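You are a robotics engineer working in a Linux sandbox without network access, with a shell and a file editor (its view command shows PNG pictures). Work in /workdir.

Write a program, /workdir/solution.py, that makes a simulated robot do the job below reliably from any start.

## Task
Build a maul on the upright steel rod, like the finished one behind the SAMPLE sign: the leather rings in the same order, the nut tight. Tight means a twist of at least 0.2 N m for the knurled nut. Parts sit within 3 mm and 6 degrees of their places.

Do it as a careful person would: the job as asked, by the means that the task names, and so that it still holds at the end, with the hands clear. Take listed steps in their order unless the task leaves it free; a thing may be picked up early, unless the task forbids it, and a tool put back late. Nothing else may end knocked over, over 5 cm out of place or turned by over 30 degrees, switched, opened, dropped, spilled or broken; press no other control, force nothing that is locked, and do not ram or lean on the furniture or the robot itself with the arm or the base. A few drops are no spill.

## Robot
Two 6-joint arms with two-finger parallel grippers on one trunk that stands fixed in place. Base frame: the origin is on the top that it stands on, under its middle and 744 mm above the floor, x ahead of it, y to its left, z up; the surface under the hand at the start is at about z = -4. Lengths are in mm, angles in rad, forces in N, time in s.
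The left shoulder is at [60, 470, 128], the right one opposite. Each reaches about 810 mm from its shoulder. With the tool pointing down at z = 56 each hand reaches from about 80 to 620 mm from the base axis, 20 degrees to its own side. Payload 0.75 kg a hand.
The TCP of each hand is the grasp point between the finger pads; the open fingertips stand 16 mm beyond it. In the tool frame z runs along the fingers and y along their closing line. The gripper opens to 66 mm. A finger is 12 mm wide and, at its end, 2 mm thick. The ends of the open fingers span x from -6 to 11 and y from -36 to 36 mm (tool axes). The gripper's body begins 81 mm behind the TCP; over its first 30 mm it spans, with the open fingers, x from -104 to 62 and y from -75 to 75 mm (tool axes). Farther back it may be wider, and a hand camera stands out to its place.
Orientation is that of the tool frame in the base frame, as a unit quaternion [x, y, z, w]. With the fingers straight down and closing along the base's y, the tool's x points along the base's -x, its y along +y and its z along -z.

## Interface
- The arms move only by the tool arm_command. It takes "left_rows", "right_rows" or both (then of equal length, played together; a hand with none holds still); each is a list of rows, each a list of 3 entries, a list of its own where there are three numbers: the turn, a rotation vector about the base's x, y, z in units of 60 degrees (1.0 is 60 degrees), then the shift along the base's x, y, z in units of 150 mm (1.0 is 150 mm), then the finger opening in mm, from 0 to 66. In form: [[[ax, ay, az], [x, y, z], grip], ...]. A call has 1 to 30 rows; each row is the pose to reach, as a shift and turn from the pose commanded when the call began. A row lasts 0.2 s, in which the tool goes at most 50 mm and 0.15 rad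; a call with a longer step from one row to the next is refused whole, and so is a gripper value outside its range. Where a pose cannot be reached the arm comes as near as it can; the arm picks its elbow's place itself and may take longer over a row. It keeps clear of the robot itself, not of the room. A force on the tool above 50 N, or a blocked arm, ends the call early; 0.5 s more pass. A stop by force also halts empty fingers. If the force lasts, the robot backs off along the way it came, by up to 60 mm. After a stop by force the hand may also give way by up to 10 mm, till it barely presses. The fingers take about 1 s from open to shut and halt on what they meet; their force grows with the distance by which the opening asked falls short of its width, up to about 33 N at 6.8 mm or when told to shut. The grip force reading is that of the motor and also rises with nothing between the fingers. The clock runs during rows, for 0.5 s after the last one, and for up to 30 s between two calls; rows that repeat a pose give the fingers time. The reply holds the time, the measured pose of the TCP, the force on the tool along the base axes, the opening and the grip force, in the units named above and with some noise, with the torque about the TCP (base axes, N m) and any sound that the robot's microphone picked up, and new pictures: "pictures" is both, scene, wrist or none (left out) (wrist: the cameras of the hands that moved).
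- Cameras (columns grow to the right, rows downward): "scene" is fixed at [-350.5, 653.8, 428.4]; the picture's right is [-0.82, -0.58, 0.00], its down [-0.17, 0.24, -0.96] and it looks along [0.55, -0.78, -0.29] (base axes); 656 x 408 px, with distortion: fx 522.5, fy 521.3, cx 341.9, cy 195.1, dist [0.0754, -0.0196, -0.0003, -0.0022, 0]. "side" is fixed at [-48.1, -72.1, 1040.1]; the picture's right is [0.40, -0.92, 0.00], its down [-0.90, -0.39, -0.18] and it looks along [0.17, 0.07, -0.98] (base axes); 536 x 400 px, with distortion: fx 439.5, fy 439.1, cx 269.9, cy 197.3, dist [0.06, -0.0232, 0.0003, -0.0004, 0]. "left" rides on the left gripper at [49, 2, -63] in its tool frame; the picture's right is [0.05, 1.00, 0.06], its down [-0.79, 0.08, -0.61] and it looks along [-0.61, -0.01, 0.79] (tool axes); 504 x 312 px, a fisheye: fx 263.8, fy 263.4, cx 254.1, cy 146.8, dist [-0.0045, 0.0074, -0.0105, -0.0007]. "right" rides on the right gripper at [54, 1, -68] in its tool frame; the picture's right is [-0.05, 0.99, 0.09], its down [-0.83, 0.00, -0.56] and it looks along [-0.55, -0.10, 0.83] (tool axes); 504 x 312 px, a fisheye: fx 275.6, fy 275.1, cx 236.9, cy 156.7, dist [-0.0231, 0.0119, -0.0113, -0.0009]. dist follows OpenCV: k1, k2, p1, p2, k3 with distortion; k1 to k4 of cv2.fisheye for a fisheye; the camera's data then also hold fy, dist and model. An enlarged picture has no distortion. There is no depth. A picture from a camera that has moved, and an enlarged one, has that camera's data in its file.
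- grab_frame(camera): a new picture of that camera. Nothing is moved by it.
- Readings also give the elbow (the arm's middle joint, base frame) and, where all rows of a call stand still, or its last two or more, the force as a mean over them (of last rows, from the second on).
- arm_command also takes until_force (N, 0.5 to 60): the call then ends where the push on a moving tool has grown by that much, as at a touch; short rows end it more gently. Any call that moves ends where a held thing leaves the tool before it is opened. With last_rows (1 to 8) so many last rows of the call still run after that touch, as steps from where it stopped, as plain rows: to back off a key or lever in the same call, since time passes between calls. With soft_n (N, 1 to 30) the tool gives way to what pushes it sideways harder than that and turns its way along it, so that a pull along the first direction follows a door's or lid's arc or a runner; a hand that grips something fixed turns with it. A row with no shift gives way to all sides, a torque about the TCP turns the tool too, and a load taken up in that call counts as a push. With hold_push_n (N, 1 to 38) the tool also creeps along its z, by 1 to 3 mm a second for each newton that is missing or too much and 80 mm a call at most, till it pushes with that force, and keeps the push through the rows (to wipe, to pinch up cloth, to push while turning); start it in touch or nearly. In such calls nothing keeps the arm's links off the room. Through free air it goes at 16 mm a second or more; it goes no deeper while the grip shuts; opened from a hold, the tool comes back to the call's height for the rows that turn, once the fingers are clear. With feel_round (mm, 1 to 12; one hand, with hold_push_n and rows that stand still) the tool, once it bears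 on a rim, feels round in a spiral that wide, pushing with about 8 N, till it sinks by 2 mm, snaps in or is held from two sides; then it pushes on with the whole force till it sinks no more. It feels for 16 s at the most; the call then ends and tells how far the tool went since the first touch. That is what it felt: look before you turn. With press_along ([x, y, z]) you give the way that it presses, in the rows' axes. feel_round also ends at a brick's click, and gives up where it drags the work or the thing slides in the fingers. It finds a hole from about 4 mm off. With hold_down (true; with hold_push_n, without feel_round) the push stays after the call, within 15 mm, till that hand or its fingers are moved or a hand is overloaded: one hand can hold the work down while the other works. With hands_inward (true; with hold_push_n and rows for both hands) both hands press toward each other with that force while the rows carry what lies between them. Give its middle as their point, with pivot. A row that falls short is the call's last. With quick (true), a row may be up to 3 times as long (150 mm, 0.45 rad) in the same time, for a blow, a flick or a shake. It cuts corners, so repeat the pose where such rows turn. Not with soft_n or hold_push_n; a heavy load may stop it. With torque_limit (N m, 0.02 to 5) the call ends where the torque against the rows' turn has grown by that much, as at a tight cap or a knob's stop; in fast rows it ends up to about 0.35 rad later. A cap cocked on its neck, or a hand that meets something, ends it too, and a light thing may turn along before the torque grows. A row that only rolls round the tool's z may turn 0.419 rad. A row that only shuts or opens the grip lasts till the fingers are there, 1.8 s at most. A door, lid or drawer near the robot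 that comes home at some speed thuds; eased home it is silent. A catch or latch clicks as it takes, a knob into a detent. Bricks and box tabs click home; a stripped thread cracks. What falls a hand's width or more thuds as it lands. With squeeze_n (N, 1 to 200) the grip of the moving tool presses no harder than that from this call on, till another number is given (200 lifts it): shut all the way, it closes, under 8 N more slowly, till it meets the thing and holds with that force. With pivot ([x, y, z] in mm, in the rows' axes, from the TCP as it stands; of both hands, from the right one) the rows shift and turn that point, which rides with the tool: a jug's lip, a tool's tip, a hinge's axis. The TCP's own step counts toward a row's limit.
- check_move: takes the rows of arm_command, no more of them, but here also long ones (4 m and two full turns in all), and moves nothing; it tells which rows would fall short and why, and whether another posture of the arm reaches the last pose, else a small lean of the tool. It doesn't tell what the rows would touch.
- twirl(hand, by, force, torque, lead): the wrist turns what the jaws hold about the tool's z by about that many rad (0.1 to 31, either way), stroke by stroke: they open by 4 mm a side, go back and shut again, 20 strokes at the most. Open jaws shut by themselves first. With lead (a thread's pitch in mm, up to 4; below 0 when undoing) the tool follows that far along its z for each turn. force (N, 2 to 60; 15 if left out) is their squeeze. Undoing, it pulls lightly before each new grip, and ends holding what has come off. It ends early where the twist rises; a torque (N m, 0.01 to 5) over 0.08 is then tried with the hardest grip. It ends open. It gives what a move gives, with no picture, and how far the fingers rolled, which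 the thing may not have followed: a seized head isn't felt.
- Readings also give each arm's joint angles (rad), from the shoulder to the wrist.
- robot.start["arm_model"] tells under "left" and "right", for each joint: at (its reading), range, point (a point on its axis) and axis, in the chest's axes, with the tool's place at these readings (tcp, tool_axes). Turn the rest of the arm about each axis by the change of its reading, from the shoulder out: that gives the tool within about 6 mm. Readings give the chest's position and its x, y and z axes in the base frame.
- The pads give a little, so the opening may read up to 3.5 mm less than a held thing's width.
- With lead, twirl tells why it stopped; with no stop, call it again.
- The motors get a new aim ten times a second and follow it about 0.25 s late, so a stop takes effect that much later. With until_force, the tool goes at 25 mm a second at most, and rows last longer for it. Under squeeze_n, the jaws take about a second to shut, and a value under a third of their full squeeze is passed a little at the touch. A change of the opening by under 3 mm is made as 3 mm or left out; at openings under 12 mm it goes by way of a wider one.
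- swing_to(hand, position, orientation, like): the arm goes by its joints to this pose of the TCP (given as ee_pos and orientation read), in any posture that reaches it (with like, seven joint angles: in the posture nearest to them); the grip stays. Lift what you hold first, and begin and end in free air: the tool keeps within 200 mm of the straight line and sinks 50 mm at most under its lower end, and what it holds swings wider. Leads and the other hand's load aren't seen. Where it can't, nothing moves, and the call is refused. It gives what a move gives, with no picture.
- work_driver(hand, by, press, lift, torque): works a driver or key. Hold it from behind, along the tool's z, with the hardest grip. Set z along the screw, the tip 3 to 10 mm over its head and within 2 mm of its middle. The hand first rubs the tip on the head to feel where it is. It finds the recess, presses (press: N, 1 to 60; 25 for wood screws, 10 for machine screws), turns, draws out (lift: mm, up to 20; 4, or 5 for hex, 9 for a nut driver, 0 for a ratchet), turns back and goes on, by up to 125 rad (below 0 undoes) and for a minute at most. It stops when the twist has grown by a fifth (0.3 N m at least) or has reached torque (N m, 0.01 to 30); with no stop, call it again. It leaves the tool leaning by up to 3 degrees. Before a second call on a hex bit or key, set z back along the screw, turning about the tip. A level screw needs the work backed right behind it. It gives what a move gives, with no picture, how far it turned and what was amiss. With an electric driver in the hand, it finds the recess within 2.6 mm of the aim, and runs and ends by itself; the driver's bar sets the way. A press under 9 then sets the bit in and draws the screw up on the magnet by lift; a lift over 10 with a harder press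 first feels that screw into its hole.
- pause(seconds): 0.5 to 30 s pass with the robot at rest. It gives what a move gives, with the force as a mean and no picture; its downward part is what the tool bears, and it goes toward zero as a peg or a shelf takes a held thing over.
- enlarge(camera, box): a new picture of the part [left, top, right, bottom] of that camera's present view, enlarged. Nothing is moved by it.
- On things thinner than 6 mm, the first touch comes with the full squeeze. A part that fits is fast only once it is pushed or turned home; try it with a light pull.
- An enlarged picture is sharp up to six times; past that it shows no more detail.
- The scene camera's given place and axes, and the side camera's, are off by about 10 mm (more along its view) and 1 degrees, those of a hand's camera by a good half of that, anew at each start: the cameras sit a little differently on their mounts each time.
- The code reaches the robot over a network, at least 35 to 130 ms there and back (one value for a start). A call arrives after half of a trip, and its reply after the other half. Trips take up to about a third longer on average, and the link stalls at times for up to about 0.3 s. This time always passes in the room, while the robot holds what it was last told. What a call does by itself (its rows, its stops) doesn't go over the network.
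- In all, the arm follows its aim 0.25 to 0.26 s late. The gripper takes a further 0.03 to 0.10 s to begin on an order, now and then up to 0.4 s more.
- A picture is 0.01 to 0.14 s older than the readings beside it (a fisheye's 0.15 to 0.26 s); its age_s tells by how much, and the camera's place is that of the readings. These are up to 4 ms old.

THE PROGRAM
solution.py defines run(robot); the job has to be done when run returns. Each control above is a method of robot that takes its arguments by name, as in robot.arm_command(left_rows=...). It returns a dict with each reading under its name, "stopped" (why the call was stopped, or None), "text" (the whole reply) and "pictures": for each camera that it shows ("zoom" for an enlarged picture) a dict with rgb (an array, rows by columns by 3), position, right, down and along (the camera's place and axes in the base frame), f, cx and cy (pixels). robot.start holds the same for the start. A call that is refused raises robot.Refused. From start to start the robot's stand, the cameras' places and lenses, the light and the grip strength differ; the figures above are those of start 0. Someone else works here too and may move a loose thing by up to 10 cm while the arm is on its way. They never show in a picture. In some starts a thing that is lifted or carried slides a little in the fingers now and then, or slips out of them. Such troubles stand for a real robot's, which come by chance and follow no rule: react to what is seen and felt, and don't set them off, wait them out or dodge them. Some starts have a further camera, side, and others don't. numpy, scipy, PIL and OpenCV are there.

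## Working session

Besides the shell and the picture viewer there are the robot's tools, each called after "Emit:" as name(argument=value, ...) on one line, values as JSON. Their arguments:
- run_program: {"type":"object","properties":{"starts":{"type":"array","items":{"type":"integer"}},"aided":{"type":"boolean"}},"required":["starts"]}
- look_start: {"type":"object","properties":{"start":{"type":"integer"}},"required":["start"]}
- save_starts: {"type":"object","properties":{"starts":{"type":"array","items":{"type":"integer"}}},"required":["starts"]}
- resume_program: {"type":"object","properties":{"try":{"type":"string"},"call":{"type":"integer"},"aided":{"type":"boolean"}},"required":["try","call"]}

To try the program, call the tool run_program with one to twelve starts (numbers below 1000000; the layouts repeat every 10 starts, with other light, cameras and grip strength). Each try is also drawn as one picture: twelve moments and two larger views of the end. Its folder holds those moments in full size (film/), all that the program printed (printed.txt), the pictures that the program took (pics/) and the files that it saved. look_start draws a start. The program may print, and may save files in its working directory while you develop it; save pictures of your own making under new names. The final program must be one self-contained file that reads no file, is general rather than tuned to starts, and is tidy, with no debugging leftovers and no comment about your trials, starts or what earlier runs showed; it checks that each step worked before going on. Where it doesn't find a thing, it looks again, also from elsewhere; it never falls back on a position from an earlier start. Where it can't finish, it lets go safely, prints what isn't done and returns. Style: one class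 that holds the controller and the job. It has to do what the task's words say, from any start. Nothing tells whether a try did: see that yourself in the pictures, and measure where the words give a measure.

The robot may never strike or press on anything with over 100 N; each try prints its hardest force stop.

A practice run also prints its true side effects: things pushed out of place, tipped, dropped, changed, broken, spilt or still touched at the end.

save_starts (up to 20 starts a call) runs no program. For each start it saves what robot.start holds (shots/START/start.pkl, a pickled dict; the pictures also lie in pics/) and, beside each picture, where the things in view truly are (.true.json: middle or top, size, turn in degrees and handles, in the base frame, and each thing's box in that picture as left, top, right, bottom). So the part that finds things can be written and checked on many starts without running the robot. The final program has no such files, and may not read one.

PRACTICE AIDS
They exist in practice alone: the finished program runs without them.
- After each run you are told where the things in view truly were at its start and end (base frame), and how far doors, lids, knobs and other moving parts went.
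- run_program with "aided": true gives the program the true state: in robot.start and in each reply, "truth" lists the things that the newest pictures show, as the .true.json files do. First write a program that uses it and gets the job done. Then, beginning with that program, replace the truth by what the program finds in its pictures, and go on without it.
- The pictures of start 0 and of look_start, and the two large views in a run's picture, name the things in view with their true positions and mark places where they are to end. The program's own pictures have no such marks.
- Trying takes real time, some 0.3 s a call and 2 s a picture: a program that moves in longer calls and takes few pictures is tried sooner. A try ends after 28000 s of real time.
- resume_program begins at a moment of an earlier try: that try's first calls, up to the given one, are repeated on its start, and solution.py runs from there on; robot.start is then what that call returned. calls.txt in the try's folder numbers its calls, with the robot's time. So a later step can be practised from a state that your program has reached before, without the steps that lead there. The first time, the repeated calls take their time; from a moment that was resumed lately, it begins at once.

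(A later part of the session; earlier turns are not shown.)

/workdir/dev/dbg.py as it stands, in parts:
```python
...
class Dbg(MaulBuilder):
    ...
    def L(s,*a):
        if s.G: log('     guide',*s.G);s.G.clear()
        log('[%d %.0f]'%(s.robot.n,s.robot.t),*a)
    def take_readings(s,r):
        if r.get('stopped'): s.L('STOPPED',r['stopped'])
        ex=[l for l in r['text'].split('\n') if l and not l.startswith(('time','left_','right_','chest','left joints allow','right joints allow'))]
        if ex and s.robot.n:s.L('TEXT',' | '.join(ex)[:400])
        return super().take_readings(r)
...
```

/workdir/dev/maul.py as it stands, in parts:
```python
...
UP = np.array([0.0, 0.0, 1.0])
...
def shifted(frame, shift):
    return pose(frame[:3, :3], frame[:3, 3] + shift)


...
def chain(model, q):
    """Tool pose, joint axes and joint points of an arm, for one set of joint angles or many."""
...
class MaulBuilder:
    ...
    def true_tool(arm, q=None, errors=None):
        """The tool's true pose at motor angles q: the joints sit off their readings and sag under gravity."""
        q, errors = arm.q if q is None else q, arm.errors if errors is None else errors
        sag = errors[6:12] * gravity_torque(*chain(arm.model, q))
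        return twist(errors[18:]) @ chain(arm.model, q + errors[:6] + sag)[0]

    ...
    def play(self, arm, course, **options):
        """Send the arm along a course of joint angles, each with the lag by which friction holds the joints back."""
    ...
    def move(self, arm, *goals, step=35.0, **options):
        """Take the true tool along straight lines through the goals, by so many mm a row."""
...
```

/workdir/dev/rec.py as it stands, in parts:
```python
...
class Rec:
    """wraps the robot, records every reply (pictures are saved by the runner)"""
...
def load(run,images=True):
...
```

```bash
cd /workdir && sed -n 420,740p dev/maul.py
```

```text
    steep = (view.frame[2, 3] - level) > 0.55 * np.linalg.norm(coarse, axis=2)
    free = cv2.resize((in_sight(view, coarse) & steep).astype(np.float32), grid.shape[1::-1])
    field = edge_directions(sample(view.image, lens_project(view.lens, local)), 2.0) * free[..., None]
    offsets = np.dstack(np.meshgrid(*[np.arange(-32, 33) * cell] * 2))
    distance, radial = np.linalg.norm(offsets, axis=2), doubled(unit(offsets))

    def circle(radius):
        band = np.exp(-0.5 * ((distance - radius) / 1.2) ** 2)
        return sum(cv2.filter2D(field[..., k], -1, (band * radial[..., k] / band.sum()).astype(np.float32))
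                   for k in (0, 1))

    rims = np.max([circle(radius) for radius in np.arange(11.0, 37, 1.6)], 0)
    score = cv2.GaussianBlur(rims + 0.4 * np.maximum(circle(6.0), 0), (0, 0), 1) * (free > 0.9)
    spots = []
    while len(spots) < 22 and score.max() > 0.3:
        row, column = np.unravel_index(score.argmax(), score.shape)
        spots.append(ground[row, column])
        cv2.circle(score, (int(column), int(row)), int(20 / cell), 0, -1)
    return spots


def on_level(eye, point, level):
    """Where the line of sight through a point meets a level plane."""
    return eye + (point - eye) * (level - eye[2]) / (point[2] - eye[2])


# ---------------------------------------------------------------- the controller and the job

class MaulBuilder:
    def __init__(self, robot):
        self.robot = robot
        self.arms = [self.describe_arm(name) for name in SIDE]
        self.scale = 1.0
        self.board = 4.0
        self.things = []
        self.sightings = []
        self.overviews = []
        self.stand = self.tip = self.sample = None
        self.ring_tones = []
        self.built = 0
        self.take_readings(robot.start)

    # ------------------------------------------------------------ arms

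    def describe_arm(self, name):
        start = self.robot.start
        data, lens = start["arm_model"][name], start["pictures"][name]
        chest = pose(np.transpose(start["chest axes"]), start["chest position"])
        model = Record(at=np.array(data["at"])[JOINTS], limits=np.array(data["range"])[JOINTS].T,
                       axes=unit(np.array(data["axis"])[JOINTS]) @ chest[:3, :3].T,
                       points=out_of(chest, np.array(data["point"])[JOINTS]),
                       tool=chest @ pose(Rotation.from_matrix(np.transpose(data["tool_axes"])).as_matrix(), data["tcp"]))
        tool = pose(Rotation.from_quat(start[name + "_orientation"]).as_matrix(), start[name + "_ee_pos"])
        axes = Rotation.from_matrix(np.transpose([lens["right"], lens["down"], lens["along"]])).as_matrix()
        return Record(name=name, side=SIDE[name], model=model, lens=lens, errors=np.zeros(len(ERROR_SPREAD)),
                      mount=np.linalg.inv(tool) @ pose(axes, lens["position"]), lag=np.zeros(6), grip=OPEN, hold=None)

    def take_readings(self, reply):
        """Keep each arm's joint angles, sharpened by the reading of its pose, its opening and its force."""
        for arm in self.arms:
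            if arm.name + "_ee_pos" not in reply:
                continue
            q = np.array(reply[arm.name + "_joint angles"])[JOINTS]
            read = pose(Rotation.from_quat(reply[arm.name + "_orientation"]).as_matrix(), reply[arm.name + "_ee_pos"])
            links = chain(arm.model, q)
            trust = np.repeat([1 / 0.0012, 1 / 0.15], 3)
            rows = np.vstack([jacobian(*links) * trust[:, None], np.eye(6) / 0.0007])
            arm.q = q + np.linalg.lstsq(rows, np.r_[difference(read, links[0]) * trust, np.zeros(6)], rcond=None)[0]
            arm.opening = reply[arm.name + "_opening"]
            arm.force = np.array(reply.get(arm.name + "_mean force", reply[arm.name + "_ft_force"]))
        return reply

    @staticmethod
    def true_tool(arm, q=None, errors=None):
        """The tool's true pose at motor angles q: the joints sit off their readings and sag under gravity."""
        q, errors = arm.q if q is None else q, arm.errors if errors is None else errors
        sag = errors[6:12] * gravity_torque(*chain(arm.model, q))
        return twist(errors[18:]) @ chain(arm.model, q + errors[:6] + sag)[0]

    def joints_for(self, arm, goal, q=None):
        """Motor angles that put the true tool at the goal, or None."""
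        q = arm.q if q is None else q
        for _ in range(30):
            miss = difference(goal, self.true_tool(arm, q))
            if np.abs(miss * [300, 300, 300, 1, 1, 1]).max() < 0.03:
                q = np.r_[q[:5], (q[5] + np.pi) % (2 * np.pi) - np.pi]
                low, high = arm.model.limits
                return q if (q > low + 0.03).all() and (q < high - 0.03).all() and q[2] > 0.5 else None
            step = np.linalg.lstsq(jacobian(*chain(arm.model, q)), miss, rcond=None)[0]
            q = q + step / max(1, np.abs(step).max() / 0.5)
        return None

    def play(self, arm, course, **options):
        """Send the arm along a course of joint angles, each with the lag by which friction holds the joints back."""
        start = chain(arm.model, arm.q + arm.lag)[0]
        steps = [difference(tool, start) for tool in chain(arm.model, np.sum(course, 1))[0]]
        rows = [[(step[:3] / np.radians(60)).tolist(), (step[3:] / 150).tolist(), float(arm.grip)] for step in steps]
        reply = self.take_readings(self.robot.arm_command(**{arm.name + "_rows": rows}, **options))
        arm.lag = course[-1][1]
        if reply["stopped"]:
            raise RuntimeError(f"the {arm.name} hand was stopped: {reply['stopped']}")

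    def move(self, arm, *goals, step=35.0, **options):
        """Take the true tool along straight lines through the goals, by so many mm a row."""
        turned, course = arm.q, [np.array([arm.q, arm.lag])]
        for goal in goals:
            first, lag = course[-1]
            last, start = self.joints_for(arm, goal, first), self.true_tool(arm, first)
            if last is None:
                raise RuntimeError(f"the {arm.name} hand cannot reach {goal[:3, 3].round()}")
            way = difference(goal, start)
            count = int(max(np.linalg.norm(way[3:]) / step, np.linalg.norm(way[:3]) / 0.12, np.abs(last - first).max() / 0.12)) + 1
            for share in np.arange(1, count + 1) / count:
                blend = first + share * (last - first)
                q = self.joints_for(arm, pose(self.true_tool(arm, blend)[:3, :3], start[:3, 3] + share * way[3:]), blend)
                q = blend if q is None else q
                turning = np.abs(q - turned) > 0.001
                lag = np.where(turning, np.sign(q - turned) * friction_lag(arm.model, q), lag)
                turned = np.where(turning, q, turned)
                row = difference(*chain(arm.model, np.array([q + lag, course[-1].sum(0)]))[0])
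                pieces = int(max(np.linalg.norm(row[:3]) / 0.14, np.linalg.norm(row[3:]) / 46)) + 1
                course.extend(np.linspace(course[-1], [q, lag], pieces + 1)[1:])
        course.append(course[-1])
        for part in np.array_split(course, len(course) // 25 + 1):
            self.play(arm, part, **options)

    def settle(self, arm, goal, tolerance):
        """Close in on a nearby goal till the tool is within the tolerance."""
        for _ in range(6):
            miss = difference(goal, self.true_tool(arm))
            if np.hypot(*miss[3:5]) < tolerance and abs(miss[5]) < 1.2 * tolerance:
                return
            self.move(arm, goal, step=12)

    def set_grip(self, arm, opening, **options):
        arm.grip = opening
        self.play(arm, [(arm.q, arm.lag)] * 3, **options)

    def safe_height(self, hold):
        """The height of the TCP at which the hand and its load pass over the rod and the sample."""
        return self.level("tip") + 22 + (TIP if hold is None else max(TIP, hold.hang))

    def travel(self, arm, goal):
        """Go to a goal over the top of everything."""
        here, height = self.true_tool(arm), self.safe_height(arm.hold)
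        self.move(arm, *(raised(end, height) for end in (here, goal) if end[2, 3] < height - 3), goal)

    def park(self, arm):
        self.travel(arm, pose(downward(-85 * arm.side, 8), [190, 370 * arm.side, 310]))

    @staticmethod
    def bearing(arm, point):
        return np.degrees(np.arctan2(*(point[:2] - arm.model.points[0, :2])[::-1]))

    # ------------------------------------------------------------ looking

    def camera(self, arm, q=None):
        return self.true_tool(arm, q) @ arm.mount @ twist(arm.errors[12:18])

    def view_of(self, arm, lens):
        return Record(lens=lens, whole=arm.lens, image=lens["rgb"].astype(np.float32), q=arm.q,
                      frame=self.camera(arm), fingers=finger_hulls(arm.mount, arm.opening), fields={})

    def look(self, arm):
        return self.view_of(arm, self.robot.grab_frame(camera=arm.name)["pictures"][arm.name])

    def look_closely(self, arm, point, radius):
        """An enlarged view of a ball round a point."""
        height, width = arm.lens["rgb"].shape[:2]
        local = into(self.camera(arm), point)
        half = np.clip(arm.lens["f"] * radius / np.linalg.norm(local), 36, 130)
        middle = np.clip(lens_project(arm.lens, local), half, [width - half, height - half])
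        box = [int(value) for value in (*(middle - half), *(middle + half))]
        return self.view_of(arm, self.robot.enlarge(camera=arm.name, box=box)["pictures"]["zoom"])

    def viewpoint(self, arm, target, height, heading, pitch=0.0, roll=0.0, slant=22.0):
        """The tool pose at a height from which the camera sees the target clear of the fingers."""
        axes = downward(heading, pitch, roll)
        sight = axes @ [-np.sin(np.radians(slant)), 0, np.cos(np.radians(slant))]
        offset = axes @ arm.mount[:3, 3]
        return pose(axes, target + sight * (height + offset[2] - target[2]) / sight[2] - offset)

    # ------------------------------------------------------------ the map of the board

    def level(self, kind):
        return self.board + self.scale * TOP_HEIGHT[kind]

    def top_of(self, thing):
        return np.r_[thing.xy, self.level(thing.kind)]

    def note(self, arm, thing, found):
        self.sightings.append(Record(arm=arm, q=arm.q, thing=thing, ray=found.ray, size=found.size))

    def calibrate(self):
        """Solve for the arms' errors, the board's height, the things' scale and places from all sightings."""
        things = list({id(s.thing): s.thing for s in self.sightings}.values())
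        number = {id(thing): k for k, thing in enumerate(things)}
        heights, groups = np.array([TOP_HEIGHT[thing.kind] for thing in things]), []
        for k, arm in enumerate(self.arms):
            own = [(s.q, number[id(s.thing)], s.ray, s.size) for s in self.sightings if s.arm is arm]
            if own:
                q, which, rays, sizes = map(np.array, zip(*own))
                groups.append((k, *np.unique(q, axis=0, return_inverse=True), which, rays, sizes))

        def unpack(x):
            errors, (board, scale), places = np.split(x, [2 * len(ERROR_SPREAD), 2 * len(ERROR_SPREAD) + 2])
            return errors.reshape(2, -1) * ERROR_SPREAD, board, scale, places.reshape(-1, 2)

        def misfit(x):
            errors, board, scale, places = unpack(x)
            tops, parts = np.c_[places, board + scale * heights], []
            for k, q, shot, which, rays, sizes in groups:
                arm = self.arms[k]
                cameras = (self.true_tool(arm, q, errors[k]) @ arm.mount @ twist(errors[k, 12:18]))[shot.ravel()]
                local = np.einsum("ni,nij->nj", tops[which] - cameras[:, :3, 3], cameras[:, :3, :3])
                distance = np.linalg.norm(local, axis=1)
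                miss = np.c_[np.cross(unit(local), unit(rays)) / (0.0006 + 0.15 / distance[:, None]),
                             np.log(distance / scale / np.linalg.norm(rays, axis=1)) / (0.003 + 0.3 / sizes)]
                square = (miss ** 2).sum(1, keepdims=True) / 9 + 1e-9
                parts.append((miss * np.sqrt(np.log1p(square) / square) ** softness).ravel())
            return np.concatenate([(errors / ERROR_SPREAD).ravel(), [(board - 4) / 8, (scale - 1) / 0.06], *parts])

        x = np.concatenate([*(arm.errors / ERROR_SPREAD for arm in self.arms), [self.board, self.scale],
                            *(thing.xy for thing in things)])
        for softness in (0.6, 1.0):
            x = least_squares(misfit, x, x_scale="jac", max_nfev=12, ftol=1e-3).x
        errors, self.board, self.scale, places = unpack(x)
        for arm, own in zip(self.arms, errors):
            arm.errors = own
        for thing, xy in zip(things, places):
            thing.xy = xy

    def identify(self, arm, spot, doubt):
        """What stands at a round spot, by its outline and material; doubt is the share by which sizes may be off."""
        view, best = self.look_closely(arm, spot, 65), None
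        eye = view.frame[:3, 3]
        for kind in ("stand", *set(MAUL)):
            body, top = SHAPES[kind], on_level(eye, spot, self.level(kind))
            found = locate(view, body, self.scale, top, 9, np.arange(1.04 - doubt, 0.97 + doubt, 0.04), doubt / 3)
            outer = self.scale * body.profile[-1, 0]
            found.kind, found.xy = kind, on_level(eye, found.top, self.level(kind))[:2]
            found.tone = face_tone(view, found.place, 0.55 * outer, outer)
            fits = material_fits(kind, found.tone, face_tone(view, found.place, 0.2 * outer, 0.45 * outer))
            found.merit = found.score + 0.5 * found.support + (0.25 if fits else -0.2 * (kind == "stand"))
            off_size = abs(np.log(np.linalg.norm(found.top - eye) / np.linalg.norm(top - eye)))
            if found.seen > 0.7 and off_size < doubt and found.merit > (best.merit if best else 1.15):
                best = found
        return best

    def scan(self, arm, doubt=0.04):
        """Enter in the map what the hand's camera sees below it."""
        view, finds, blanks = self.look(arm), [], 0
        for spot in round_spots(view, self.level("ring")):
            found = self.identify(arm, spot, doubt)
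            if found and all(np.linalg.norm(found.xy - other.xy) > 20 for other in finds):
                finds.append(found)
            elif (blanks := blanks + 1) > 6:
                break
        pairs = [(found, thing) for found in finds for thing in self.things if found.kind == thing.kind]
        gaps = np.reshape([thing.xy - found.xy for found, thing in pairs], (-1, 2))
        votes = np.array([0.3 + 1 / (1 + unlike(found.tone, thing.tones) / 0.04) for found, thing in pairs])
        shift = max([np.zeros(2), *gaps[np.hypot(*gaps.T) < 3000 * doubt ** 2]],
                    key=lambda trial: votes @ np.exp(-(np.hypot(*(gaps - trial).T) / 14) ** 2))
        for found in finds:
            known = [thing for (same, thing), gap in zip(pairs, gaps) if same is found and np.hypot(*gap - shift) < 22]
            thing = known[0] if known else Record(kind=found.kind, tones=[], merit=0)
            thing.xy, thing.merit = found.xy + shift, max(thing.merit, found.merit)
            thing.tones.append(found.tone)
            self.things = [thing] + [other for other in self.things if other is not thing]
            found.thing = thing
        return view, finds

    def drop_doubles(self):
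        """Where two things are mapped at one place, keep the clearer."""
        kept = []
        for thing in sorted(self.things, key=lambda thing: -thing.merit):
            if all(np.linalg.norm(thing.xy - other.xy) > 22 for other in kept):
                kept.append(thing)
        self.things = kept

    def overview(self, arm, middle, heading, pitch, roll):
        """Go to look down on a place, leaning no more than the arm needs. Tells whether it can be reached."""
        for lean in range(0, 41, 8):
            goal = self.viewpoint(arm, np.r_[middle, self.board], 295, heading * arm.side, pitch - lean, roll * arm.side, 26)
            if self.joints_for(arm, goal) is not None and np.hypot(*goal[:2, 3]) > 110:
                self.take_turn(arm)
                self.travel(arm, goal)
                return True
        return False

    def survey(self):
        """Map the board and calibrate each arm on the things that lie on its side."""
        for arm in self.arms:
            self.park(arm)
        mapped = []
        for arm in self.arms:
            self.fit_mount(arm)
            self.things = [self.stand] if self.stand else []
            for attitude in OVERVIEWS:
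                nearest = sorted((thing.xy for thing in self.things), key=lambda xy: -arm.side * xy[1])[:5]
                if not self.overview(arm, np.mean([[200, 120 * arm.side]] * 2 + nearest, 0), *attitude):
                    continue
                view, finds = self.scan(arm, 0.16)
                self.overviews.append((arm, view))
                for found in finds:
                    self.note(arm, found.thing, found)
                if finds:
                    self.calibrate()
                    self.drop_doubles()
            self.stand = max((t for t in self.things if t.kind == "stand"), key=lambda t: len(t.tones), default=None)
            mapped += [thing for thing in self.things if len(thing.tones) > 1]
            self.find_tip(arm)
            self.park(arm)
        self.things = mapped
        self.drop_doubles()

    def fit_mount(self, arm):
        view = self.look(arm)
        mount, fit = camera_mount(arm.lens, (view.image + arm.lens["rgb"]) / 2, arm.mount, OPEN)
        if fit < 0.4:
            raise RuntimeError(f"the {arm.name} camera does not show the fingers")
```

```bash
cd /workdir && sed -n 740,990p dev/maul.py; echo -----; cat solution.py; echo -----; cat dev/dbg.py dev/ed.py dev/rec.py dev/mont.py
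```

```text
            raise RuntimeError(f"the {arm.name} camera does not show the fingers")
        arm.mount = mount

    def sight(self, arm, kind, top, slack, **options):
        """Measure a thing near an expected top; None if it isn't there."""
        body = SHAPES[kind]
        view = self.look_closely(arm, top - self.scale * min(body.height / 2, 15) * UP,
                                 self.scale * np.hypot(body.radius, body.height / 2) + slack + 3)
        found = locate(view, body, self.scale, top, slack, **options)
        found.view = view
        return found if found.support > 0.55 and found.seen > 0.4 else None

    def find_tip(self, arm):
        """Look at the rod's tip from several sides, in the postures in which the arm will work there."""
        if self.stand is None:
            raise RuntimeError("the rod's stand was not found")
        self.tip = self.tip or Record(kind="tip", xy=self.stand.xy)
        count = 0
        for above, turn, lean in TIP_VIEWS:
            top = self.top_of(self.tip)
            goal = self.viewpoint(arm, top, top[2] + above, self.bearing(arm, top) + turn, -lean, slant=18)
            if self.joints_for(arm, goal) is not None and (count or above > 40):
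                self.move(arm, goal)
                found = self.sight(arm, "tip", top, 6 if count else 16, sizes=np.arange(0.88, 1.13, 0.04))
                if found:
                    count += 1
                    self.note(arm, self.tip, found)
                    self.calibrate()
        if count < 2:
            raise RuntimeError("the rod's tip was not found")

    def read_sample(self):
        """Find the finished maul and read the tones of its rings, lowest first."""
        feet = np.r_[self.stand.xy, self.board] + np.mgrid[-120:320:4, -320:320:4, :1].reshape(3, -1).T
        feet = feet[np.min([np.linalg.norm(feet[:, :2] - thing.xy, axis=1) for thing in self.things], 0) > 35]
        edges = 0
        for arm, view in self.overviews:
            view.frame = self.camera(arm, view.q)
            edges = edges + stack_edges(view, feet, self.scale)
        arm = self.arms[0]
        for _ in range(3):
            foot, readings = feet[edges.argmax()], []
            edges[np.linalg.norm(feet - foot, axis=1) < 40] = 0
            top = foot + self.scale * SEATS[-1] * UP
            for turn in (0, -25, 25):
                handle = top - 70 * UP
                goal = self.viewpoint(arm, handle, self.safe_height(None) + 5, self.bearing(arm, top) + turn, -30)
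                if self.joints_for(arm, goal) is None:
                    continue
                self.travel(arm, goal)
                if found := self.sight(arm, "nut", top, 14):
                    top, view = on_level(found.view.frame[:3, 3], found.top, top[2]), self.look_closely(arm, handle, 70)
                    readings.append([side_tone(view, SHAPES[kind], self.scale, top - self.scale * (SEATS[-1] - seat) * UP)
                                     for kind, seat in zip(MAUL, SEATS) if kind == "ring"])
            if readings:
                self.sample = top[:2]
                return np.median(readings, 0)
        raise RuntimeError("the sample was not found")

    def search(self, kind, count, near):
        """Look round a place, then all over the board, till the map holds so many things of a kind."""
        def known():
            return [thing for thing in self.things if thing.kind == kind]

        for middle in (near, *(self.stand.xy + step for step in SEARCH_STEPS)):
            arm = self.arms[int(middle[1] < 0)]
            for attitude in OVERVIEWS[:3]:
                if len(known()) < count and self.overview(arm, middle, *attitude):
                    self.scan(arm)
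                    self.drop_doubles()
        if len(known()) < count:
            raise RuntimeError(f"a {kind} was not found")
        return known()

    def take_turn(self, arm):
        """Clear the board for one arm."""
        for other in self.arms:
            if other is not arm and other.side * self.true_tool(other)[1, 3] < 350:
                self.park(other)

    def match_rings(self, tones, near):
        """The loose rings that go best with the tones, in their order."""
        rings = self.search("ring", len(tones), near)
        _, chosen = linear_sum_assignment([[unlike(wanted, ring.tones) for ring in rings] for wanted in tones])
        return [rings[k] for k in chosen]

    # ------------------------------------------------------------ planning

    def hold_for(self, kind, lean):
        """How a part sits in the fingers when the hand leans by so many degrees; the nut sits on the tool's axis."""
        body, axes = SHAPES[kind], downward(0, -lean).T
        height = self.scale * body.height
        depth = min(height - 2 - 5 * np.sin(np.radians(lean)), 18)
        contact = np.array([PAD if lean else 0.5, 0, TIP])
        width = 2 * self.scale * np.interp(-depth / self.scale, *body.profile.T[::-1])
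        return Record(kind=kind, part=pose(axes, contact + depth * axes[:, 2]), height=height, depth=depth, width=width,
                      opening=min(OPEN, width + 12), hang=TIP + height - depth)

    @staticmethod
    def tool_for(hold, top, heading):
        """The tool pose at which the held part stands upright with its top at a point."""
        return upright(top, heading) @ np.linalg.inv(hold.part)

    def clearance(self, arm, tool, q, opening, near):
        """The least distance from the hand and forearm to anything but what stands at the place of work."""
        posts = [[*thing.xy, self.scale * SHAPES[thing.kind].radius, self.level(thing.kind)] for thing in self.things]
        for xy, count in ((self.tip.xy, self.built), (self.sample, len(MAUL))):
            posts += [[*xy, self.scale * SHAPES[kind].radius, self.board + self.scale * seat]
                      for kind, seat in zip(MAUL[:count], SEATS)]
        posts += [[*self.tip.xy, 12, self.level("tip")], [*self.sample, 68, self.board + 26], *OWN_BODY]
        posts = np.array([post for post in posts if np.linalg.norm(post[:2] - near[:2]) > 15])
        elbow, wrist = chain(arm.model, q)[2][[2, 4]]
        forearm = np.linspace(wrist, elbow, 20)[:, None] + block((-25, 25), (-25, 25), (-30, -30))
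        points = np.vstack([out_of(tool, np.vstack([HAND_POINTS, finger_points(opening)])), forearm.reshape(-1, 3)])
        aside = np.linalg.norm(points[:, None, :2] - posts[:, :2], axis=2) - posts[:, 2]
        return np.maximum(aside, points[:, 2:] - posts[:, 3]).min()

    def stance(self, arm, hold, top):
        """The best heading for working at a place from above, with its merit; None if there is none."""
        options = []
        for turn in range(-75, 76, 15):
            heading = self.bearing(arm, top) + turn
            tool = self.tool_for(hold, top, heading)
            q = self.joints_for(arm, tool)
            if q is None or self.joints_for(arm, raised(tool, self.safe_height(hold) + 3), q) is None:
                continue
            room = self.clearance(arm, tool, q, hold.opening, top)
            if room > 1 and abs(q[4]) > 0.25:
                options.append(Record(heading=heading, merit=min(room, 14) - 0.07 * abs(turn)))
        return max(options, key=lambda option: option.merit, default=None)

    def lowest_top(self, hold):
        """How low the held part's top can go on the rod: to its seat, or till the hand nears the rod's tip."""
        points = into(hold.part, HAND_POINTS)
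        headroom = points[np.hypot(*points[:, :2].T) < 15, 2].min(initial=200)
        return max(self.board + self.scale * SEATS[self.built] + 1.5, self.level("tip") + 6 - headroom)

    def plan(self, kind, source, target=None):
        """The best arm, hold and headings for taking a part from one place to another, or else onto the rod."""
        options = []
        for arm in self.arms:
            for lean in (0,) if kind == "nut" and target is None else (30, 20, 36):
                hold = self.hold_for(kind, lean)
                end = np.r_[self.tip.xy, self.lowest_top(hold)] if target is None else np.r_[target, self.level(kind)]
                start = self.stance(arm, hold, np.r_[source, self.level(kind)])
                finish = start and self.stance(arm, hold, end)
                if finish:
                    hold.arm, hold.pick_heading, hold.heading = arm, start.heading, finish.heading
                    hold.merit = min(start.merit, finish.merit) + 0.02 * arm.side * source[1]
                    options.append(hold)
                    if start.merit > 6:
                        break
        return max(options, key=lambda option: option.merit, default=None)

    # ------------------------------------------------------------ handling

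    def pick(self, thing, hold):
        """Take a part off the board, following it with the camera down to the last millimetres."""
        arm, top = hold.arm, self.top_of(thing)
        self.take_turn(arm)
        self.things = [other for other in self.things if other is not thing]
        arm.grip = OPEN
        over = shifted(self.tool_for(hold, top, hold.pick_heading), (hold.depth + 14) * UP)
        self.travel(arm, over @ pose(np.eye(3), [12, 0, -25]))
        for slack, above in ((16, hold.depth + 6), (6, 0), (5, 0)):
            found = self.sight(arm, thing.kind, top, slack, sizes=np.arange(0.88, 1.13, 0.04))
            if found is None or abs(found.top[2] - self.level(thing.kind)) > 6:
                raise RuntimeError(f"the {thing.kind} is no longer where it was")
            moved, top = np.linalg.norm(found.top - top), found.top
            if slack == 5:
                break
            arm.grip = hold.opening
            self.settle(arm, shifted(self.tool_for(hold, top, hold.pick_heading), above * UP), 2 if above else 1.1)
        if moved > 3:
            raise RuntimeError(f"the {thing.kind} has moved")
        hold.part = np.linalg.inv(self.true_tool(arm)) @ upright(top, hold.pick_heading)
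        hold.part[1, 3] = 0
        self.set_grip(arm, 0, squeeze_n=SQUEEZE)
        arm.hold = hold
        self.check_grip(arm)
        self.move(arm, shifted(self.true_tool(arm), 25 * UP), step=10)
        self.measure_hold(arm)

    def check_grip(self, arm):
        if not -5 < arm.opening - arm.hold.width < 3:
            raise RuntimeError(f"the {arm.hold.kind} is not in the fingers")

    def measure_hold(self, arm):
        """See how the part sits in the fingers now."""
        self.check_grip(arm)
        hold, tool = arm.hold, self.true_tool(arm)
        expected = tool @ hold.part
        found = self.sight(arm, hold.kind, expected[:3, 3], 6, lean=0.05, axes=expected[:3, :3])
        if found is None:
            raise RuntimeError(f"the {hold.kind} has slipped in the fingers")
        hold.part = np.linalg.inv(tool) @ found.place

    def foot(self, arm):
        """Where the middle of the held part's underside is."""
        return out_of(self.true_tool(arm) @ arm.hold.part, [0, 0, -arm.hold.height])

    def guide(self, arm, foot, gain=1.0, **options):
        """Move the held part, upright, till its underside is at a point; gain tempers the sideways correction."""
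        hold = arm.hold
        foot = foot + (1 - gain) * (self.foot(arm) - foot) * [1, 1, 0]
        self.move(arm, self.tool_for(hold, foot + hold.height * UP, hold.heading), **options)

    def aim(self, arm):
        """Bring the held part just over the rod's tip, and tell where that is."""
        hold, tip = arm.hold, self.top_of(self.tip)
        eye = into(hold.part, arm.mount[:3, 3]) + hold.height * UP
        hidden = 7 - eye[0] + (eye[0] + self.scale * SHAPES[hold.kind].radius) * (1 + 22 / eye[2])
        aside = upright(np.zeros(3), hold.heading)[:3, 0] * max(0, hidden) * (hold.kind != "head")
        self.travel(arm, self.tool_for(hold, tip + aside + (24 + hold.height) * UP, hold.heading))
        self.measure_hold(arm)
        if hold.kind != "head":
            found = self.sight(arm, "tip", tip, 5)
            if found is None:
                raise RuntimeError("the rod's tip is out of sight")
            tip = found.top
        for gap in (12, 7, 4, 3.5, 3, 2.5, 2):
            self.guide(arm, tip + gap * UP, 1.0 if gap > 5 else 0.7, step=5)
            if gap < 5 and np.linalg.norm((self.foot(arm) - tip)[:2]) < 0.6:
                break
        return tip

    def thread(self, arm):
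        """Thread the held part onto the rod, take it down as far as the hand can go and let go of it."""
        hold = arm.hold
        for _ in range(5):
            tip = self.aim(arm)
            self.guide(arm, tip - 8 * UP, 0.7, step=1.5)
            if self.foot(arm)[2] < tip[2] - 5:
                break
        else:
            raise RuntimeError(f"the {hold.kind} does not go onto the rod")
        bottom = self.lowest_top(hold) - hold.height
        for height in np.linspace(tip[2] - 8, bottom, int((tip[2] - bottom) / 20) + 2)[1:]:
            self.guide(arm, np.r_[tip[:2], height], 0.7, step=5)
        self.let_go(arm)

    def let_go(self, arm):
        self.set_grip(arm, arm.hold.opening)
        arm.hold = None
-----
import sys; sys.path.insert(0,'/workdir/dev')
from dbg import *
def run(robot):
    b,tip=pickle.load(open('/workdir/runs/012_start9/state.pkl','rb'));b.robot=Rec(robot);os.makedirs('ov',exist_ok=True)
    b.take_readings(robot.start);a=b.arms[1];h=a.hold
    def nut(): return [(t['centre'],t['foot_top_z'],t['yaw'],t['tilt']) for t in b.robot.grab_frame(camera=a.name)['truth'] if 'nut' in t['name']]
    def roll(angle,pace,sink,**k):
        n=int(abs(angle)/pace)+1;z=chain(a.model,a.q+a.lag)[0][:3,2]
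        rows=[[(z*angle*s/np.radians(60)).tolist(),(z*sink*s/150).tolist(),float(a.grip)] for s in np.r_[np.arange(1,n+1)/n,1]]
        t=time.time();q=a.q[5]
        try: r=b.take_readings(b.robot.arm_command(right_rows=rows,**k))
        except robot.Refused as e:
            b.L('refused',e);return roll(angle,pace,0,**k) if sink else roll(angle/3,.14,0,**k)
        b.L('roll %.2f got %.2f'%(angle,a.q[5]-q),'foot',b.foot(a)-tip,'F',a.force,'T',r['right_ft_torque'],a.opening,r['right_grip_force'],'%.0fs'%(time.time()-t),nut());return r
    try:
        b.guide(a,tip-6*UP,.7,step=1.5)
        for i in range(12):
            ang=2.85-a.q[5];r=roll(ang,.4,ang/2/np.pi*1.5+.5,torque_limit=.15)
            if r['stopped']:break
            b.set_grip(a,h.opening);roll(-2.8-a.q[5],.4,0)
            top=np.r_[tip[:2],(b.true_tool(a)@h.part)[2,3]];f=b.sight(a,'nut',top,6)
            T=b.true_tool(a);h.part=b.hold_for('nut',0).part;b.settle(a,b.tool_for(h,f.top+1.5*UP,np.degrees(np.arctan2(-T[1,0],-T[0,0]))),1.)
            b.set_grip(a,0,squeeze_n=15)
        b.set_grip(a,h.opening);roll(-1-a.q[5],.4,0)
        top=np.r_[tip[:2],(b.true_tool(a)@h.part)[2,3]];f=b.sight(a,'nut',top,6);b.L(f.top,b.board+b.scale*SEATS[-1])
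        T=b.true_tool(a);b.settle(a,b.tool_for(h,f.top+1.5*UP,np.degrees(np.arctan2(-T[1,0],-T[0,0]))),1.)
        b.set_grip(a,0,squeeze_n=200)
        for i in range(16): roll(.08,.03,0)
        b.set_grip(a,h.opening);b.L(nut(),b.robot.last['truth'][-3:])
    except Exception: b.L(traceback.format_exc())
-----
"""logging subclass"""
import sys; sys.path.insert(0,'/workdir/dev')
import maul
from maul import *
from rec import *
import traceback,os
cv2.setNumThreads(1)
def draw(v,body,scale,place,crop=1.5):
    fr=np.linalg.inv(v.frame)@place;P,_=outline(body,into(fr,np.zeros(3))/scale);L=out_of(fr,P*scale);px=lens_project(v.lens,L);ok=in_sight(v,L)
    q=px[ok] if ok.sum()>10 else px
    c=(q.max(0)+q.min(0))/2;h=(q.max(0)-q.min(0)).max()/2*crop;k=150/h
    im=cv2.warpAffine(np.clip(v.image[...,::-1],0,255).astype(np.uint8),np.array([[k,0,150-k*c[0]],[0,k,150-k*c[1]]]),(300,300))
    for u in (px[ok]-c)*k+150: cv2.circle(im,tuple((u*8).round().astype(int)),6,(255,0,255),-1,cv2.LINE_AA,3)
    return im
_loc=maul.locate;LAST=[None]
def loc(view,body,scale,*a,**k):
    f=_loc(view,body,scale,*a,**k);LAST[0]=(view,body,scale,f);return f
maul.locate=loc
class Dbg(MaulBuilder):
    def __init__(s,robot): super().__init__(robot if isinstance(robot,Replay) else Rec(robot));os.makedirs('ov',exist_ok=True)
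    def L(s,*a):
        if s.G: log('     guide',*s.G);s.G.clear()
        log('[%d %.0f]'%(s.robot.n,s.robot.t),*a)
    def take_readings(s,r):
        if r.get('stopped'): s.L('STOPPED',r['stopped'])
        ex=[l for l in r['text'].split('\n') if l and not l.startswith(('time','left_','right_','chest','left joints allow','right joints allow'))]
        if ex and s.robot.n:s.L('TEXT',' | '.join(ex)[:400])
        return super().take_readings(r)
    def scan(s,arm,*a,**k):
        r=super().scan(arm,*a,**k);s.L('scan',arm.name,' '.join('%s%.2f'%(f.kind[0],f.merit) for f in r[1]),'things',len(s.things));return r
    def survey(s):
        super().survey();s.L('board %.1f scale %.4f'%(s.board,s.scale),'tip',s.tip.xy,' '.join('%s(%.0f,%.0f)x%d'%(t.kind,*t.xy,len(t.tones)) for t in s.things))
        for a in s.arms:
            e=[(np.linalg.norm(np.cross(unit(x.ray),into(s.camera(a,x.q),s.top_of(x.thing)))),x.thing.kind=='tip',np.linalg.norm(x.ray)*s.scale-np.linalg.norm(into(s.camera(a,x.q),s.top_of(x.thing)))) for x in s.sightings if x.arm is a];e=np.array(e)
            s.L(a.name,'err',np.degrees(a.errors[:6]),'lat med/max',np.median(e[:,0]).round(2),e[:,0].max().round(2),'tip lat',e[e[:,1]>0,0],'range',e[e[:,1]>0,2])
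    def read_sample(s):
        r=super().read_sample();s.L('sample',s.sample,*r);return r
    def sight(s,arm,kind,top,slack,**k):
        r=super().sight(arm,kind,top,slack,**k);v,b,sc,f=LAST[0];who=traceback.extract_stack()[-2].name
        s.L(' sight',who,kind,'OK' if r else 'NONE','d',f.top-top,'sup %.2f seen %.2f score %.2f tilt %.1f'%(f.support,f.seen,f.score,np.degrees(np.arccos(min(1,f.axis[2])))))
        pickle.dump(dict(n=s.robot.n,who=who,kind=kind,frame=v.frame,fingers=v.fingers,arm=arm.name,top=top,found=f.place,scale=sc,level=s.level(kind),k=k,slack=slack),open('sights.pkl','ab'))
        im=draw(v,b,sc,f.place);cv2.imwrite('ov/%04d_%s_%s.png'%(s.robot.n,who,kind),im);return r
    def plan(s,*a,**k):
        t=time.time();h=super().plan(*a,**k);s.L('plan',*a,h and (h.arm.name,round(h.pick_heading),round(h.heading),'lean %.0f merit %.1f'%(np.degrees(np.arccos(-h.part[2,2])),h.merit)),'%.1fs'%(time.time()-t));return h
    def settle(s,arm,goal,tol):
        n=s.robot.n;super().settle(arm,goal,tol);s.L(' settle',s.robot.n-n,difference(s.true_tool(arm),goal)[3:],'F',arm.force)
    def measure_hold(s,arm,*a):
        p=arm.hold.part;r=super().measure_hold(arm,*a);d=difference(arm.hold.part,p);s.L(' hold',arm.hold.part[:3,3],'change deg',np.degrees(d[:3]),'mm',d[3:],'open',arm.opening,'w %.1f'%arm.hold.width);return r
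    def guide(s,arm,foot,*a,**k):
        try: return super().guide(arm,foot,*a,**k)
        finally:
            e=s.foot(arm)-foot;s.G.append('%.0f:(%.1f %.1f %.1f|%.0f)'%(foot[2]-s.level('tip'),*e,arm.force[2]))
    G=[]
    def truth(s,near=40):
        r=s.robot.grab_frame(camera='scene')
        for t in r.get('truth',[]):
            if 'centre' in t and np.hypot(*(t['centre'][:2]-s.tip.xy))<near:s.L('  TRUE',t['name'],t['centre'],t.get('foot_top_z'),t.get('tilt'))
class Ed:
    def __init__(s,f='/workdir/dev/maul.py'): s.f=f;s.s=open(f).read()
    def rep(s,a,b):
        assert s.s.count(a)==1,(s.s.count(a),a)
        s.s=s.s.replace(a,b)
    def between(s,a,b,new):
        assert s.s.count(a)==1,(s.s.count(a),a)
        i=s.s.index(a);j=s.s.index(b,i+1) if b else len(s.s);s.s=s.s[:i]+new+s.s[j:]
    def __enter__(s): return s
    def __exit__(s,t,*a):
        if t is None: open(s.f,'w').write(s.s)
import pickle,numpy as np,cv2,glob,time
np.set_printoptions(precision=2,suppress=True,linewidth=180)
_f=None
def log(*a):
    global _f
    if _f is None:_f=open('dbg.txt','a')
    print(*a,file=_f,flush=True)
class Rec:
    """wraps the robot, records every reply (pictures are saved by the runner)"""
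    def __init__(s,robot):
        s._r=robot;s.start=robot.start;s.Refused=robot.Refused;s.n=0;s._f=open('calls.pkl','wb');s.tag=None;s.truth={};s.t=0;s._put('start',{},robot.start)
    def _put(s,name,k,r):
        d=dict(r);d['pictures']={c:{a:b for a,b in p.items() if a!='rgb'} for c,p in r.get('pictures',{}).items()}
        s.t=r.get('time',s.t);s.last=r
        pickle.dump(dict(n=s.n,name=name,args=k,reply=d,tag=s.tag),s._f);s._f.flush()
    def __getattr__(s,name):
        def f(**k):
            r=getattr(s._r,name)(**k);s.n+=1;s._put(name,k,r);return r
        return f
def load(run,images=True):
    out=[];f=open(run+'/calls.pkl','rb')
    while 1:
        try: out.append(pickle.load(f))
        except EOFError: break
    files={c:sorted(glob.glob(f'{run}/pics/*_{c}.png'),key=lambda x:int(x.split('/')[-1].split('_')[0])) for c in ('left','right','zoom','scene','side')}
    for c in out:
        for cam,p in c['reply']['pictures'].items():
            p['file']=files[cam].pop(0) if files[cam] else None
            if images and p['file']:p['rgb']=cv2.imread(p['file'])[...,::-1].copy()
    return out
class Replay:
    Refused=ValueError
    def __init__(s,run): s.calls=load(run);s.start=s.calls[0]['reply'];s.n=0;s.t=0
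    def __getattr__(s,name):
        def f(**k):
            s.n+=1;c=s.calls[s.n];assert c['name']==name,(s.n,name,c['name']);s.t=c['reply'].get('time',s.t);s.last=c['reply'];return c['reply']
        return f
import cv2,numpy as np,sys
def mont(files,out='/tmp/m.png',cols=3,w=500):
    ims=[cv2.imread(f) if isinstance(f,str) else f for f in files]
    ims=[cv2.resize(i,(w,int(i.shape[0]*w/i.shape[1])),interpolation=cv2.INTER_AREA) for i in ims]
    for f,i in zip(files,ims):
        if isinstance(f,str): cv2.putText(i,f.split('/')[-1][:-4],(3,12),0,0.4,(0,255,255),1)
    rows=[]
    for k in range(0,len(ims),cols):
        r=ims[k:k+cols]; h=max(i.shape[0] for i in r)
        row=np.zeros((h,w*cols,3),np.uint8)
        for j,i in enumerate(r): row[:i.shape[0],j*w:j*w+w]=i
        rows.append(row)
    cv2.imwrite(out,np.vstack(rows))
if __name__=='__main__':
    mont(sys.argv[3:],cols=int(sys.argv[1]),w=int(sys.argv[2]))
def plot(series,title='',w=300,h=240):
    im=np.full((h,w,3),255,np.uint8);X=np.concatenate([s[0] for s in series]);Y=np.concatenate([s[1] for s in series])
    x0,x1,y0,y1=X.min(),X.max()+1e-9,Y.min(),Y.max()+1e-9
    f=lambda x,y:(int(10+(x-x0)/(x1-x0)*(w-20)),int(h-15-(y-y0)/(y1-y0)*(h-35)))
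    if y0<0<y1:cv2.line(im,f(x0,0),f(x1,0),(180,180,180))
    if x0<0<x1:cv2.line(im,f(0,y0),f(0,y1),(180,180,180))
    for k,(xs,ys) in enumerate(series):
        for x,y in zip(xs,ys):cv2.circle(im,f(x,y),2,[(255,0,0),(0,0,255),(0,160,0),(0,0,0),(200,0,200),(0,170,220)][k%6],-1)
    cv2.putText(im,f'{title} x[{x0:.3g},{x1:.3g}] y[{y0:.3g},{y1:.3g}]',(2,11),0,.36,(0,0,0));return im
```

```bash
cd /workdir && cat runs/013_start9/dbg.txt | cut -c1-400; python3 - <<'E'
import sys;sys.path.insert(0,'dev')
from rec import *
cs=load('runs/013_start9',False)
for c in cs:
    r=c['reply']
    print(c['n'],c['name'],r.get('time'),r.get('right_ee_pos'),r.get('right_joint angles'),r.get('right_ft_force'),r.get('right_opening'),len(c['args'].get('right_rows',[])), c['args'].get('right_rows',[[0,0]])[-1][1])
print(cs[2]['reply']['text'])
E
```

```text
     guide -6:(-0.2 1.1 3.2|11)
[3 627] roll 2.77 got 2.78 foot [-0.62  0.08 -3.53] F [ 1.3 -2.3  7.5] T [0.01, -0.07, -0.01] 24.8 19.3 17s [([133.0, -76.0, 206.0], [199.0, 213.0], -172.0, 0)]
[6 632] roll -5.66 got -5.64 foot [ -0.21   1.98 -14.98] F [0.6 5.5 1.1] T [-0.07, -0.06, -0.06] 37.8 0.0 2s [([133.0, -76.0, 206.0], [199.0, 213.0], -172.0, 0)]
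[7 632]  sight run nut NONE d [ 2.08  0.91 -3.68] sup 0.31 seen 1.00 score 0.28 tilt 0.0
[7 632] Traceback (most recent call last):
  File "solution.py", line 22, in run
    T=b.true_tool(a);h.part=b.hold_for('nut',0).part;b.settle(a,b.tool_for(h,f.top+1.5*UP,np.degrees(np.arctan2(-T[1,0],-T[0,0]))),1.)
                                                                             ^^^^^
AttributeError: 'NoneType' object has no attribute 'top'

0 start 622.4 [128.2, -74.8, 225.5] [1.381, 0.136, 0.0, 1.407, 0.04, 1.592, 0.072] [-0.4, -0.7, 0.3] 24.8 0 0
1 arm_command 624.8 [127.7, -73.6, 218.6] [1.382, 0.134, 0.0, 1.433, 0.04, 1.56, 0.075] [0.4, 2.8, 11.3] 24.8 9 [-0.0011341151611882576, 0.0004539394812578242, -0.06819479503512847]
2 arm_command 627.0 [127.0, -74.5, 217.4] [1.388, 0.152, 0.0, 1.414, 0.031, 1.592, 2.855] [1.3, -2.3, 7.5] 24.8 8 [-0.00029060212685182667, 5.518111206764224e-05, -0.007743924911716734]
3 grab_frame None None None None None 0 0
4 arm_command 628.5 [127.1, -74.4, 214.6] [1.388, 0.159, 0.0, 1.415, 0.031, 1.592, 2.855] [-0.4, 0.9, 2.2] 37.8 3 [0.0, 0.0, 0.0]
5 arm_command 632.2 [127.0, -72.0, 205.7] [1.395, 0.185, 0.0, 1.41, 0.017, 1.597, -2.786] [0.6, 5.5, 1.1] 37.8 16 [-0.0, -0.0, -0.0]
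6 grab_frame None None None None None 0 0
7 enlarge None None None None None 0 0
time: 627.0
left_ee_pos: [195.9, 381.4, 323.8]
left_orientation: [0.668, 0.738, 0.071, -0.059]
left_ft_force: [1.6, -1.4, 2.3]
left_ft_torque: [-0.07, -0.05, 0.01]
left_opening: 42.7
left_grip_force: 0.0
left_joint angles: [0.75, -0.524, 0.0, 1.745, -0.155, 2.035, -0.785]
left_elbow: [-11.8, 536.9, 417.9]
right_ee_pos: [127.0, -74.5, 217.4]
right_orientation: [0.67, 0.742, -0.015, -0.008]
right_ft_force: [1.3, -2.3, 7.5]
right_ft_torque: [0.01, -0.07, -0.01]
right_opening: 24.8
right_grip_force: 19.3
right_joint angles: [1.388, 0.152, 0.0, 1.414, 0.031, 1.592, 2.855]
right_elbow: [79.0, -367.0, 415.9]
right joints allow a turn about the tool's z of: [0.175, -5.76]
chest position: [-0.0, -0.1, 128.1]
chest axes: [[1.0, 0.0, 0.0], [0.0, 1.0, 0.0], [0.0, 0.0, 1.0]]
```

```bash
cd /workdir && cat > solution.py <<'E'
import sys; sys.path.insert(0,'/workdir/dev')
from dbg import *
def run(robot):
    b,tip=pickle.load(open('/workdir/runs/012_start9/state.pkl','rb'));b.robot=Rec(robot);os.makedirs('ov',exist_ok=True)
    b.take_readings(robot.start);a=b.arms[1];h=a.hold
    def roll(angle,pace,sink=0,**k):
        n=int(abs(angle)/pace)+1;z=chain(a.model,a.q+a.lag)[0][:3,2];p=b.true_tool(a)[:3,3]
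        rows=[[(z*angle*s/np.radians(60)).tolist(),(z*sink*s/150).tolist(),float(a.grip)] for s in np.r_[np.arange(1,n+1)/n,1]]
        t=time.time();q=a.q.copy()
        r=b.take_readings(b.robot.arm_command(right_rows=rows,**k))
        b.L('roll %.2f pace %.2f'%(angle,pace),'d',b.true_tool(a)[:3,3]-p,'dq',(a.q-q)[:5]*1000,'F',a.force,'T',r['right_ft_torque'],'%.0fs'%(time.time()-t));return r
    try:
        T=b.true_tool(a)
        b.move(a,shifted(T,60*UP));b.move(a,shifted(T,40*UP));b.L('down; lag',a.lag*1000)
        roll(2.8-a.q[5],.4);roll(-5.6,.4);roll(5.6,.4);roll(-2.8,.4)
        b.move(a,shifted(T,60*UP));b.move(a,shifted(T,40*UP));b.L('down; lag',a.lag*1000)
        roll(2.8-a.q[5],.14);roll(-2.8,.14);roll(-2.8,.14);roll(2.8,.14)
        b.move(a,shifted(T,60*UP));b.move(a,shifted(T,40*UP));p=b.true_tool(a)[:3,3];b.play(a,[(a.q,0*a.lag)]*2);b.L('relaxed',b.true_tool(a)[:3,3]-p)
        roll(2.8-a.q[5],.4);roll(-5.6,.4);roll(5.6,.4);roll(-2.8,.4)
        b.move(a,shifted(T,20*UP));b.move(a,shifted(T,40*UP));b.L('up; lag',a.lag*1000)
        roll(2.8-a.q[5],.4);roll(-5.6,.4);roll(5.6,.4);roll(-2.8,.4)
        b.move(a,shifted(T,60*UP));b.move(a,shifted(T,40*UP));p=b.true_tool(a)[:3,3];b.take_readings(b.robot.pause(seconds=5));b.L('paused',b.true_tool(a)[:3,3]-p)
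    except Exception: b.L(traceback.format_exc())
E
```

```text
(no output)
```

Emit:
resume_program(try="012_start9", call=590, aided=true)

```text
start 9: the program ran to its end; ended at 695 s after 28 calls; force stops 0; side effects: maul nut is still touched; picture: runs/014_start9/film.png
truly, at the start (base frame, mm): maul head middle [163.0, -272.0, 35.0], turned 85.0 degrees; brass collar middle [93.0, -241.0, 10.0], turned 23.0 degrees; black leather ring middle [221.0, 50.0, 8.0], turned -17.0 degrees; tan leather ring middle [285.0, 111.0, 8.0], turned 114.0 degrees; undyed leather ring middle [144.0, 56.0, 8.0], turned -114.0 degrees; undyed leather ring middle [127.0, -8.0, 8.0], turned 106.0 degrees; tan leather ring middle [178.0, 123.0, 8.0], turned -167.0 degrees; black leather ring middle [262.0, -18.0, 8.0], turned -145.0 degrees; tan leather ring middle [276.0, 48.0, 8.0], turned 152.0 degrees; tan leather ring middle [207.0, -1.0, 8.0], turned 5.0 degrees; black leather ring middle [228.0, 105.0, 8.0], turned -71.0 degrees; steel pommel middle [82.0, -168.0, 7.0], turned -139.0 degrees; knurled nut middle [154.0, -204.0, 10.0], turned -36.0 degrees; finished maul middle [259.0, -164.0, 104.0], turned -104.0 degrees; glue bottle middle [353.0, -375.0, 82.0], turned 158.0 degrees; maul rod middle [134.0, -76.0, 103.0], turned -104.0 degrees
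truly, at the end (base frame, mm): maul head middle [134.0, -76.0, 43.0], turned 104.0 degrees; brass collar middle [134.0, -76.0, 83.0], turned 2.0 degrees; black leather ring middle [134.0, -77.0, 146.0], turned -30.0 degrees; tan leather ring middle [133.0, -76.0, 156.0], turned 119.0 degrees; undyed leather ring middle [134.0, -76.0, 125.0], turned -115.0 degrees; undyed leather ring middle [133.0, -77.0, 115.0], turned 154.0 degrees; tan leather ring middle [134.0, -76.0, 105.0], turned 166.0 degrees; black leather ring middle [134.0, -76.0, 95.0], turned -115.0 degrees; tan leather ring middle [134.0, -77.0, 135.0], turned 87.0 degrees; tan leather ring middle [134.0, -76.0, 166.0], turned -4.0 degrees; black leather ring middle [134.0, -77.0, 176.0], turned -73.0 degrees; steel pommel middle [134.0, -76.0, 185.0], turned -115.0 degrees; knurled nut middle [134.0, -78.0, 248.0], turned -13.0 degrees; maul rod middle [134.0, -76.0, 103.0], turned -104.0 degrees; finished maul middle [259.0, -165.0, 104.0], turned -104.0 degrees; maul job board middle [197.0, -92.0, 9.0], turned -104.0 degrees
```

```bash
cd /workdir && cat $(ls -d runs/* | tail -1)/dbg.txt | cut -c1-300
```

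```text
[2 625] down; lag [  2.2  -10.76   6.     1.6   -2.6   -1.5 ]
[3 627] roll 2.73 pace 0.40 d [-2.33 -3.04  5.95] dq [  8.6   14.44 -38.07  -9.23  55.12] F [ 0.  -1.7 -0.2] T [-0.07, -0.02, 0.02] 2s
[4 631] roll -5.60 pace 0.40 d [ 1.64  4.11 -2.16] dq [  0.26  19.66 -19.41  -4.99   6.56] F [0.1 4.5 2.8] T [-0.14, 0.0, 0.02] 3s
[5 634] roll 5.60 pace 0.40 d [ 0.34 -0.67 -4.26] dq [-7.25  3.58  9.88 12.36 -2.03] F [0.7 5.8 2. ] T [-0.1, -0.01, 0.0] 3s
[6 637] roll -2.80 pace 0.40 d [-0.66 -2.74  6.  ] dq [ -5.07  16.99 -42.92  12.11  57.85] F [-0.6 -4.9 -3. ] T [0.1, 0.01, 0.01] 2s
[8 639] down; lag [  2.2  -10.76   6.    -1.6   -2.6    1.5 ]
[9 644] roll 2.73 pace 0.14 d [-3.29 -4.87  6.25] dq [ 11.66   8.98 -31.91 -12.44  56.15] F [-0.9 -3.8 -3.4] T [0.09, -0.08, -0.02] 4s
[10 648] roll -2.80 pace 0.14 d [ 0.97 -0.13 -0.95] dq [ -2.68  16.12 -18.95   1.09  25.51] F [-1.4 -4.5 -4.2] T [0.11, 0.0, 0.01] 4s
[11 653] roll -2.80 pace 0.14 d [0.7  0.62 0.7 ] dq [ -1.29  17.07 -24.32  -1.    25.52] F [0.5 1.3 0.7] T [-0.09, 0.0, -0.04] 4s
[12 658] roll 2.80 pace 0.14 d [-0.71 -0.68  0.43] dq [  5.91  10.73 -16.15  -8.86  23.39] F [-1.6 -3.6 -1.2] T [0.07, -0.04, 0.01] 4s
[15 661] relaxed [-0.01  0.1  -0.13]
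[16 664] roll 2.72 pace 0.40 d [ 0.73 -2.93  2.55] dq [  1.45  18.3  -31.73 -10.2   49.89] F [-1.2 -5.5 -3.5] T [0.18, -0.05, -0.03] 2s
[17 667] roll -5.60 pace 0.40 d [-0.06  4.62 -5.18] dq [  8.4   29.23 -21.84 -12.49  13.94] F [0.1 5.5 1.9] T [-0.05, -0.05, -0.02] 3s
[18 671] roll 5.60 pace 0.40 d [ 1.43  0.39 -0.69] dq [-15.2    9.28 -10.31  24.24  10.48] F [1.3 6.  2.2] T [-0.1, 0.02, 0.04] 3s
[19 673] roll -2.80 pace 0.40 d [-0.94 -3.67  6.9 ] dq [ -5.02  28.09 -60.3   12.64  82.7 ] F [-0.3 -4.9 -4. ] T [0.15, -0.04, 0.0] 2s
[21 676] up; lag [ -2.2  -10.77  -6.     1.6    2.6    1.5 ]
[22 678] roll 2.72 pace 0.40 d [-2.81 -2.74  8.63] dq [  8.14  12.79 -45.03  -5.75  57.99] F [-0.3 -1.9 -0.9] T [-0.12, -0.03, -0.03] 2s
[23 681] roll -5.60 pace 0.40 d [1.4  1.6  0.14] dq [ -1.11   8.9  -12.51  -3.16   6.45] F [1.  0.  0.7] T [-0.12, 0.01, -0.04] 3s
[24 685] roll 5.60 pace 0.40 d [ 0.41 -0.03 -1.14] dq [-2.97  1.72  1.58  3.69 -0.34] F [ 0.5  1.2 -0.6] T [0.05, 0.0, 0.01] 3s
[25 687] roll -2.80 pace 0.40 d [ 0.11 -0.98  0.63] dq [-2.85  4.16 -8.34  5.14 14.2 ] F [-0.9 -4.8 -3.1] T [0.08, 0.01, 0.01] 2s
[28 695] paused [0. 0. 0.]
```

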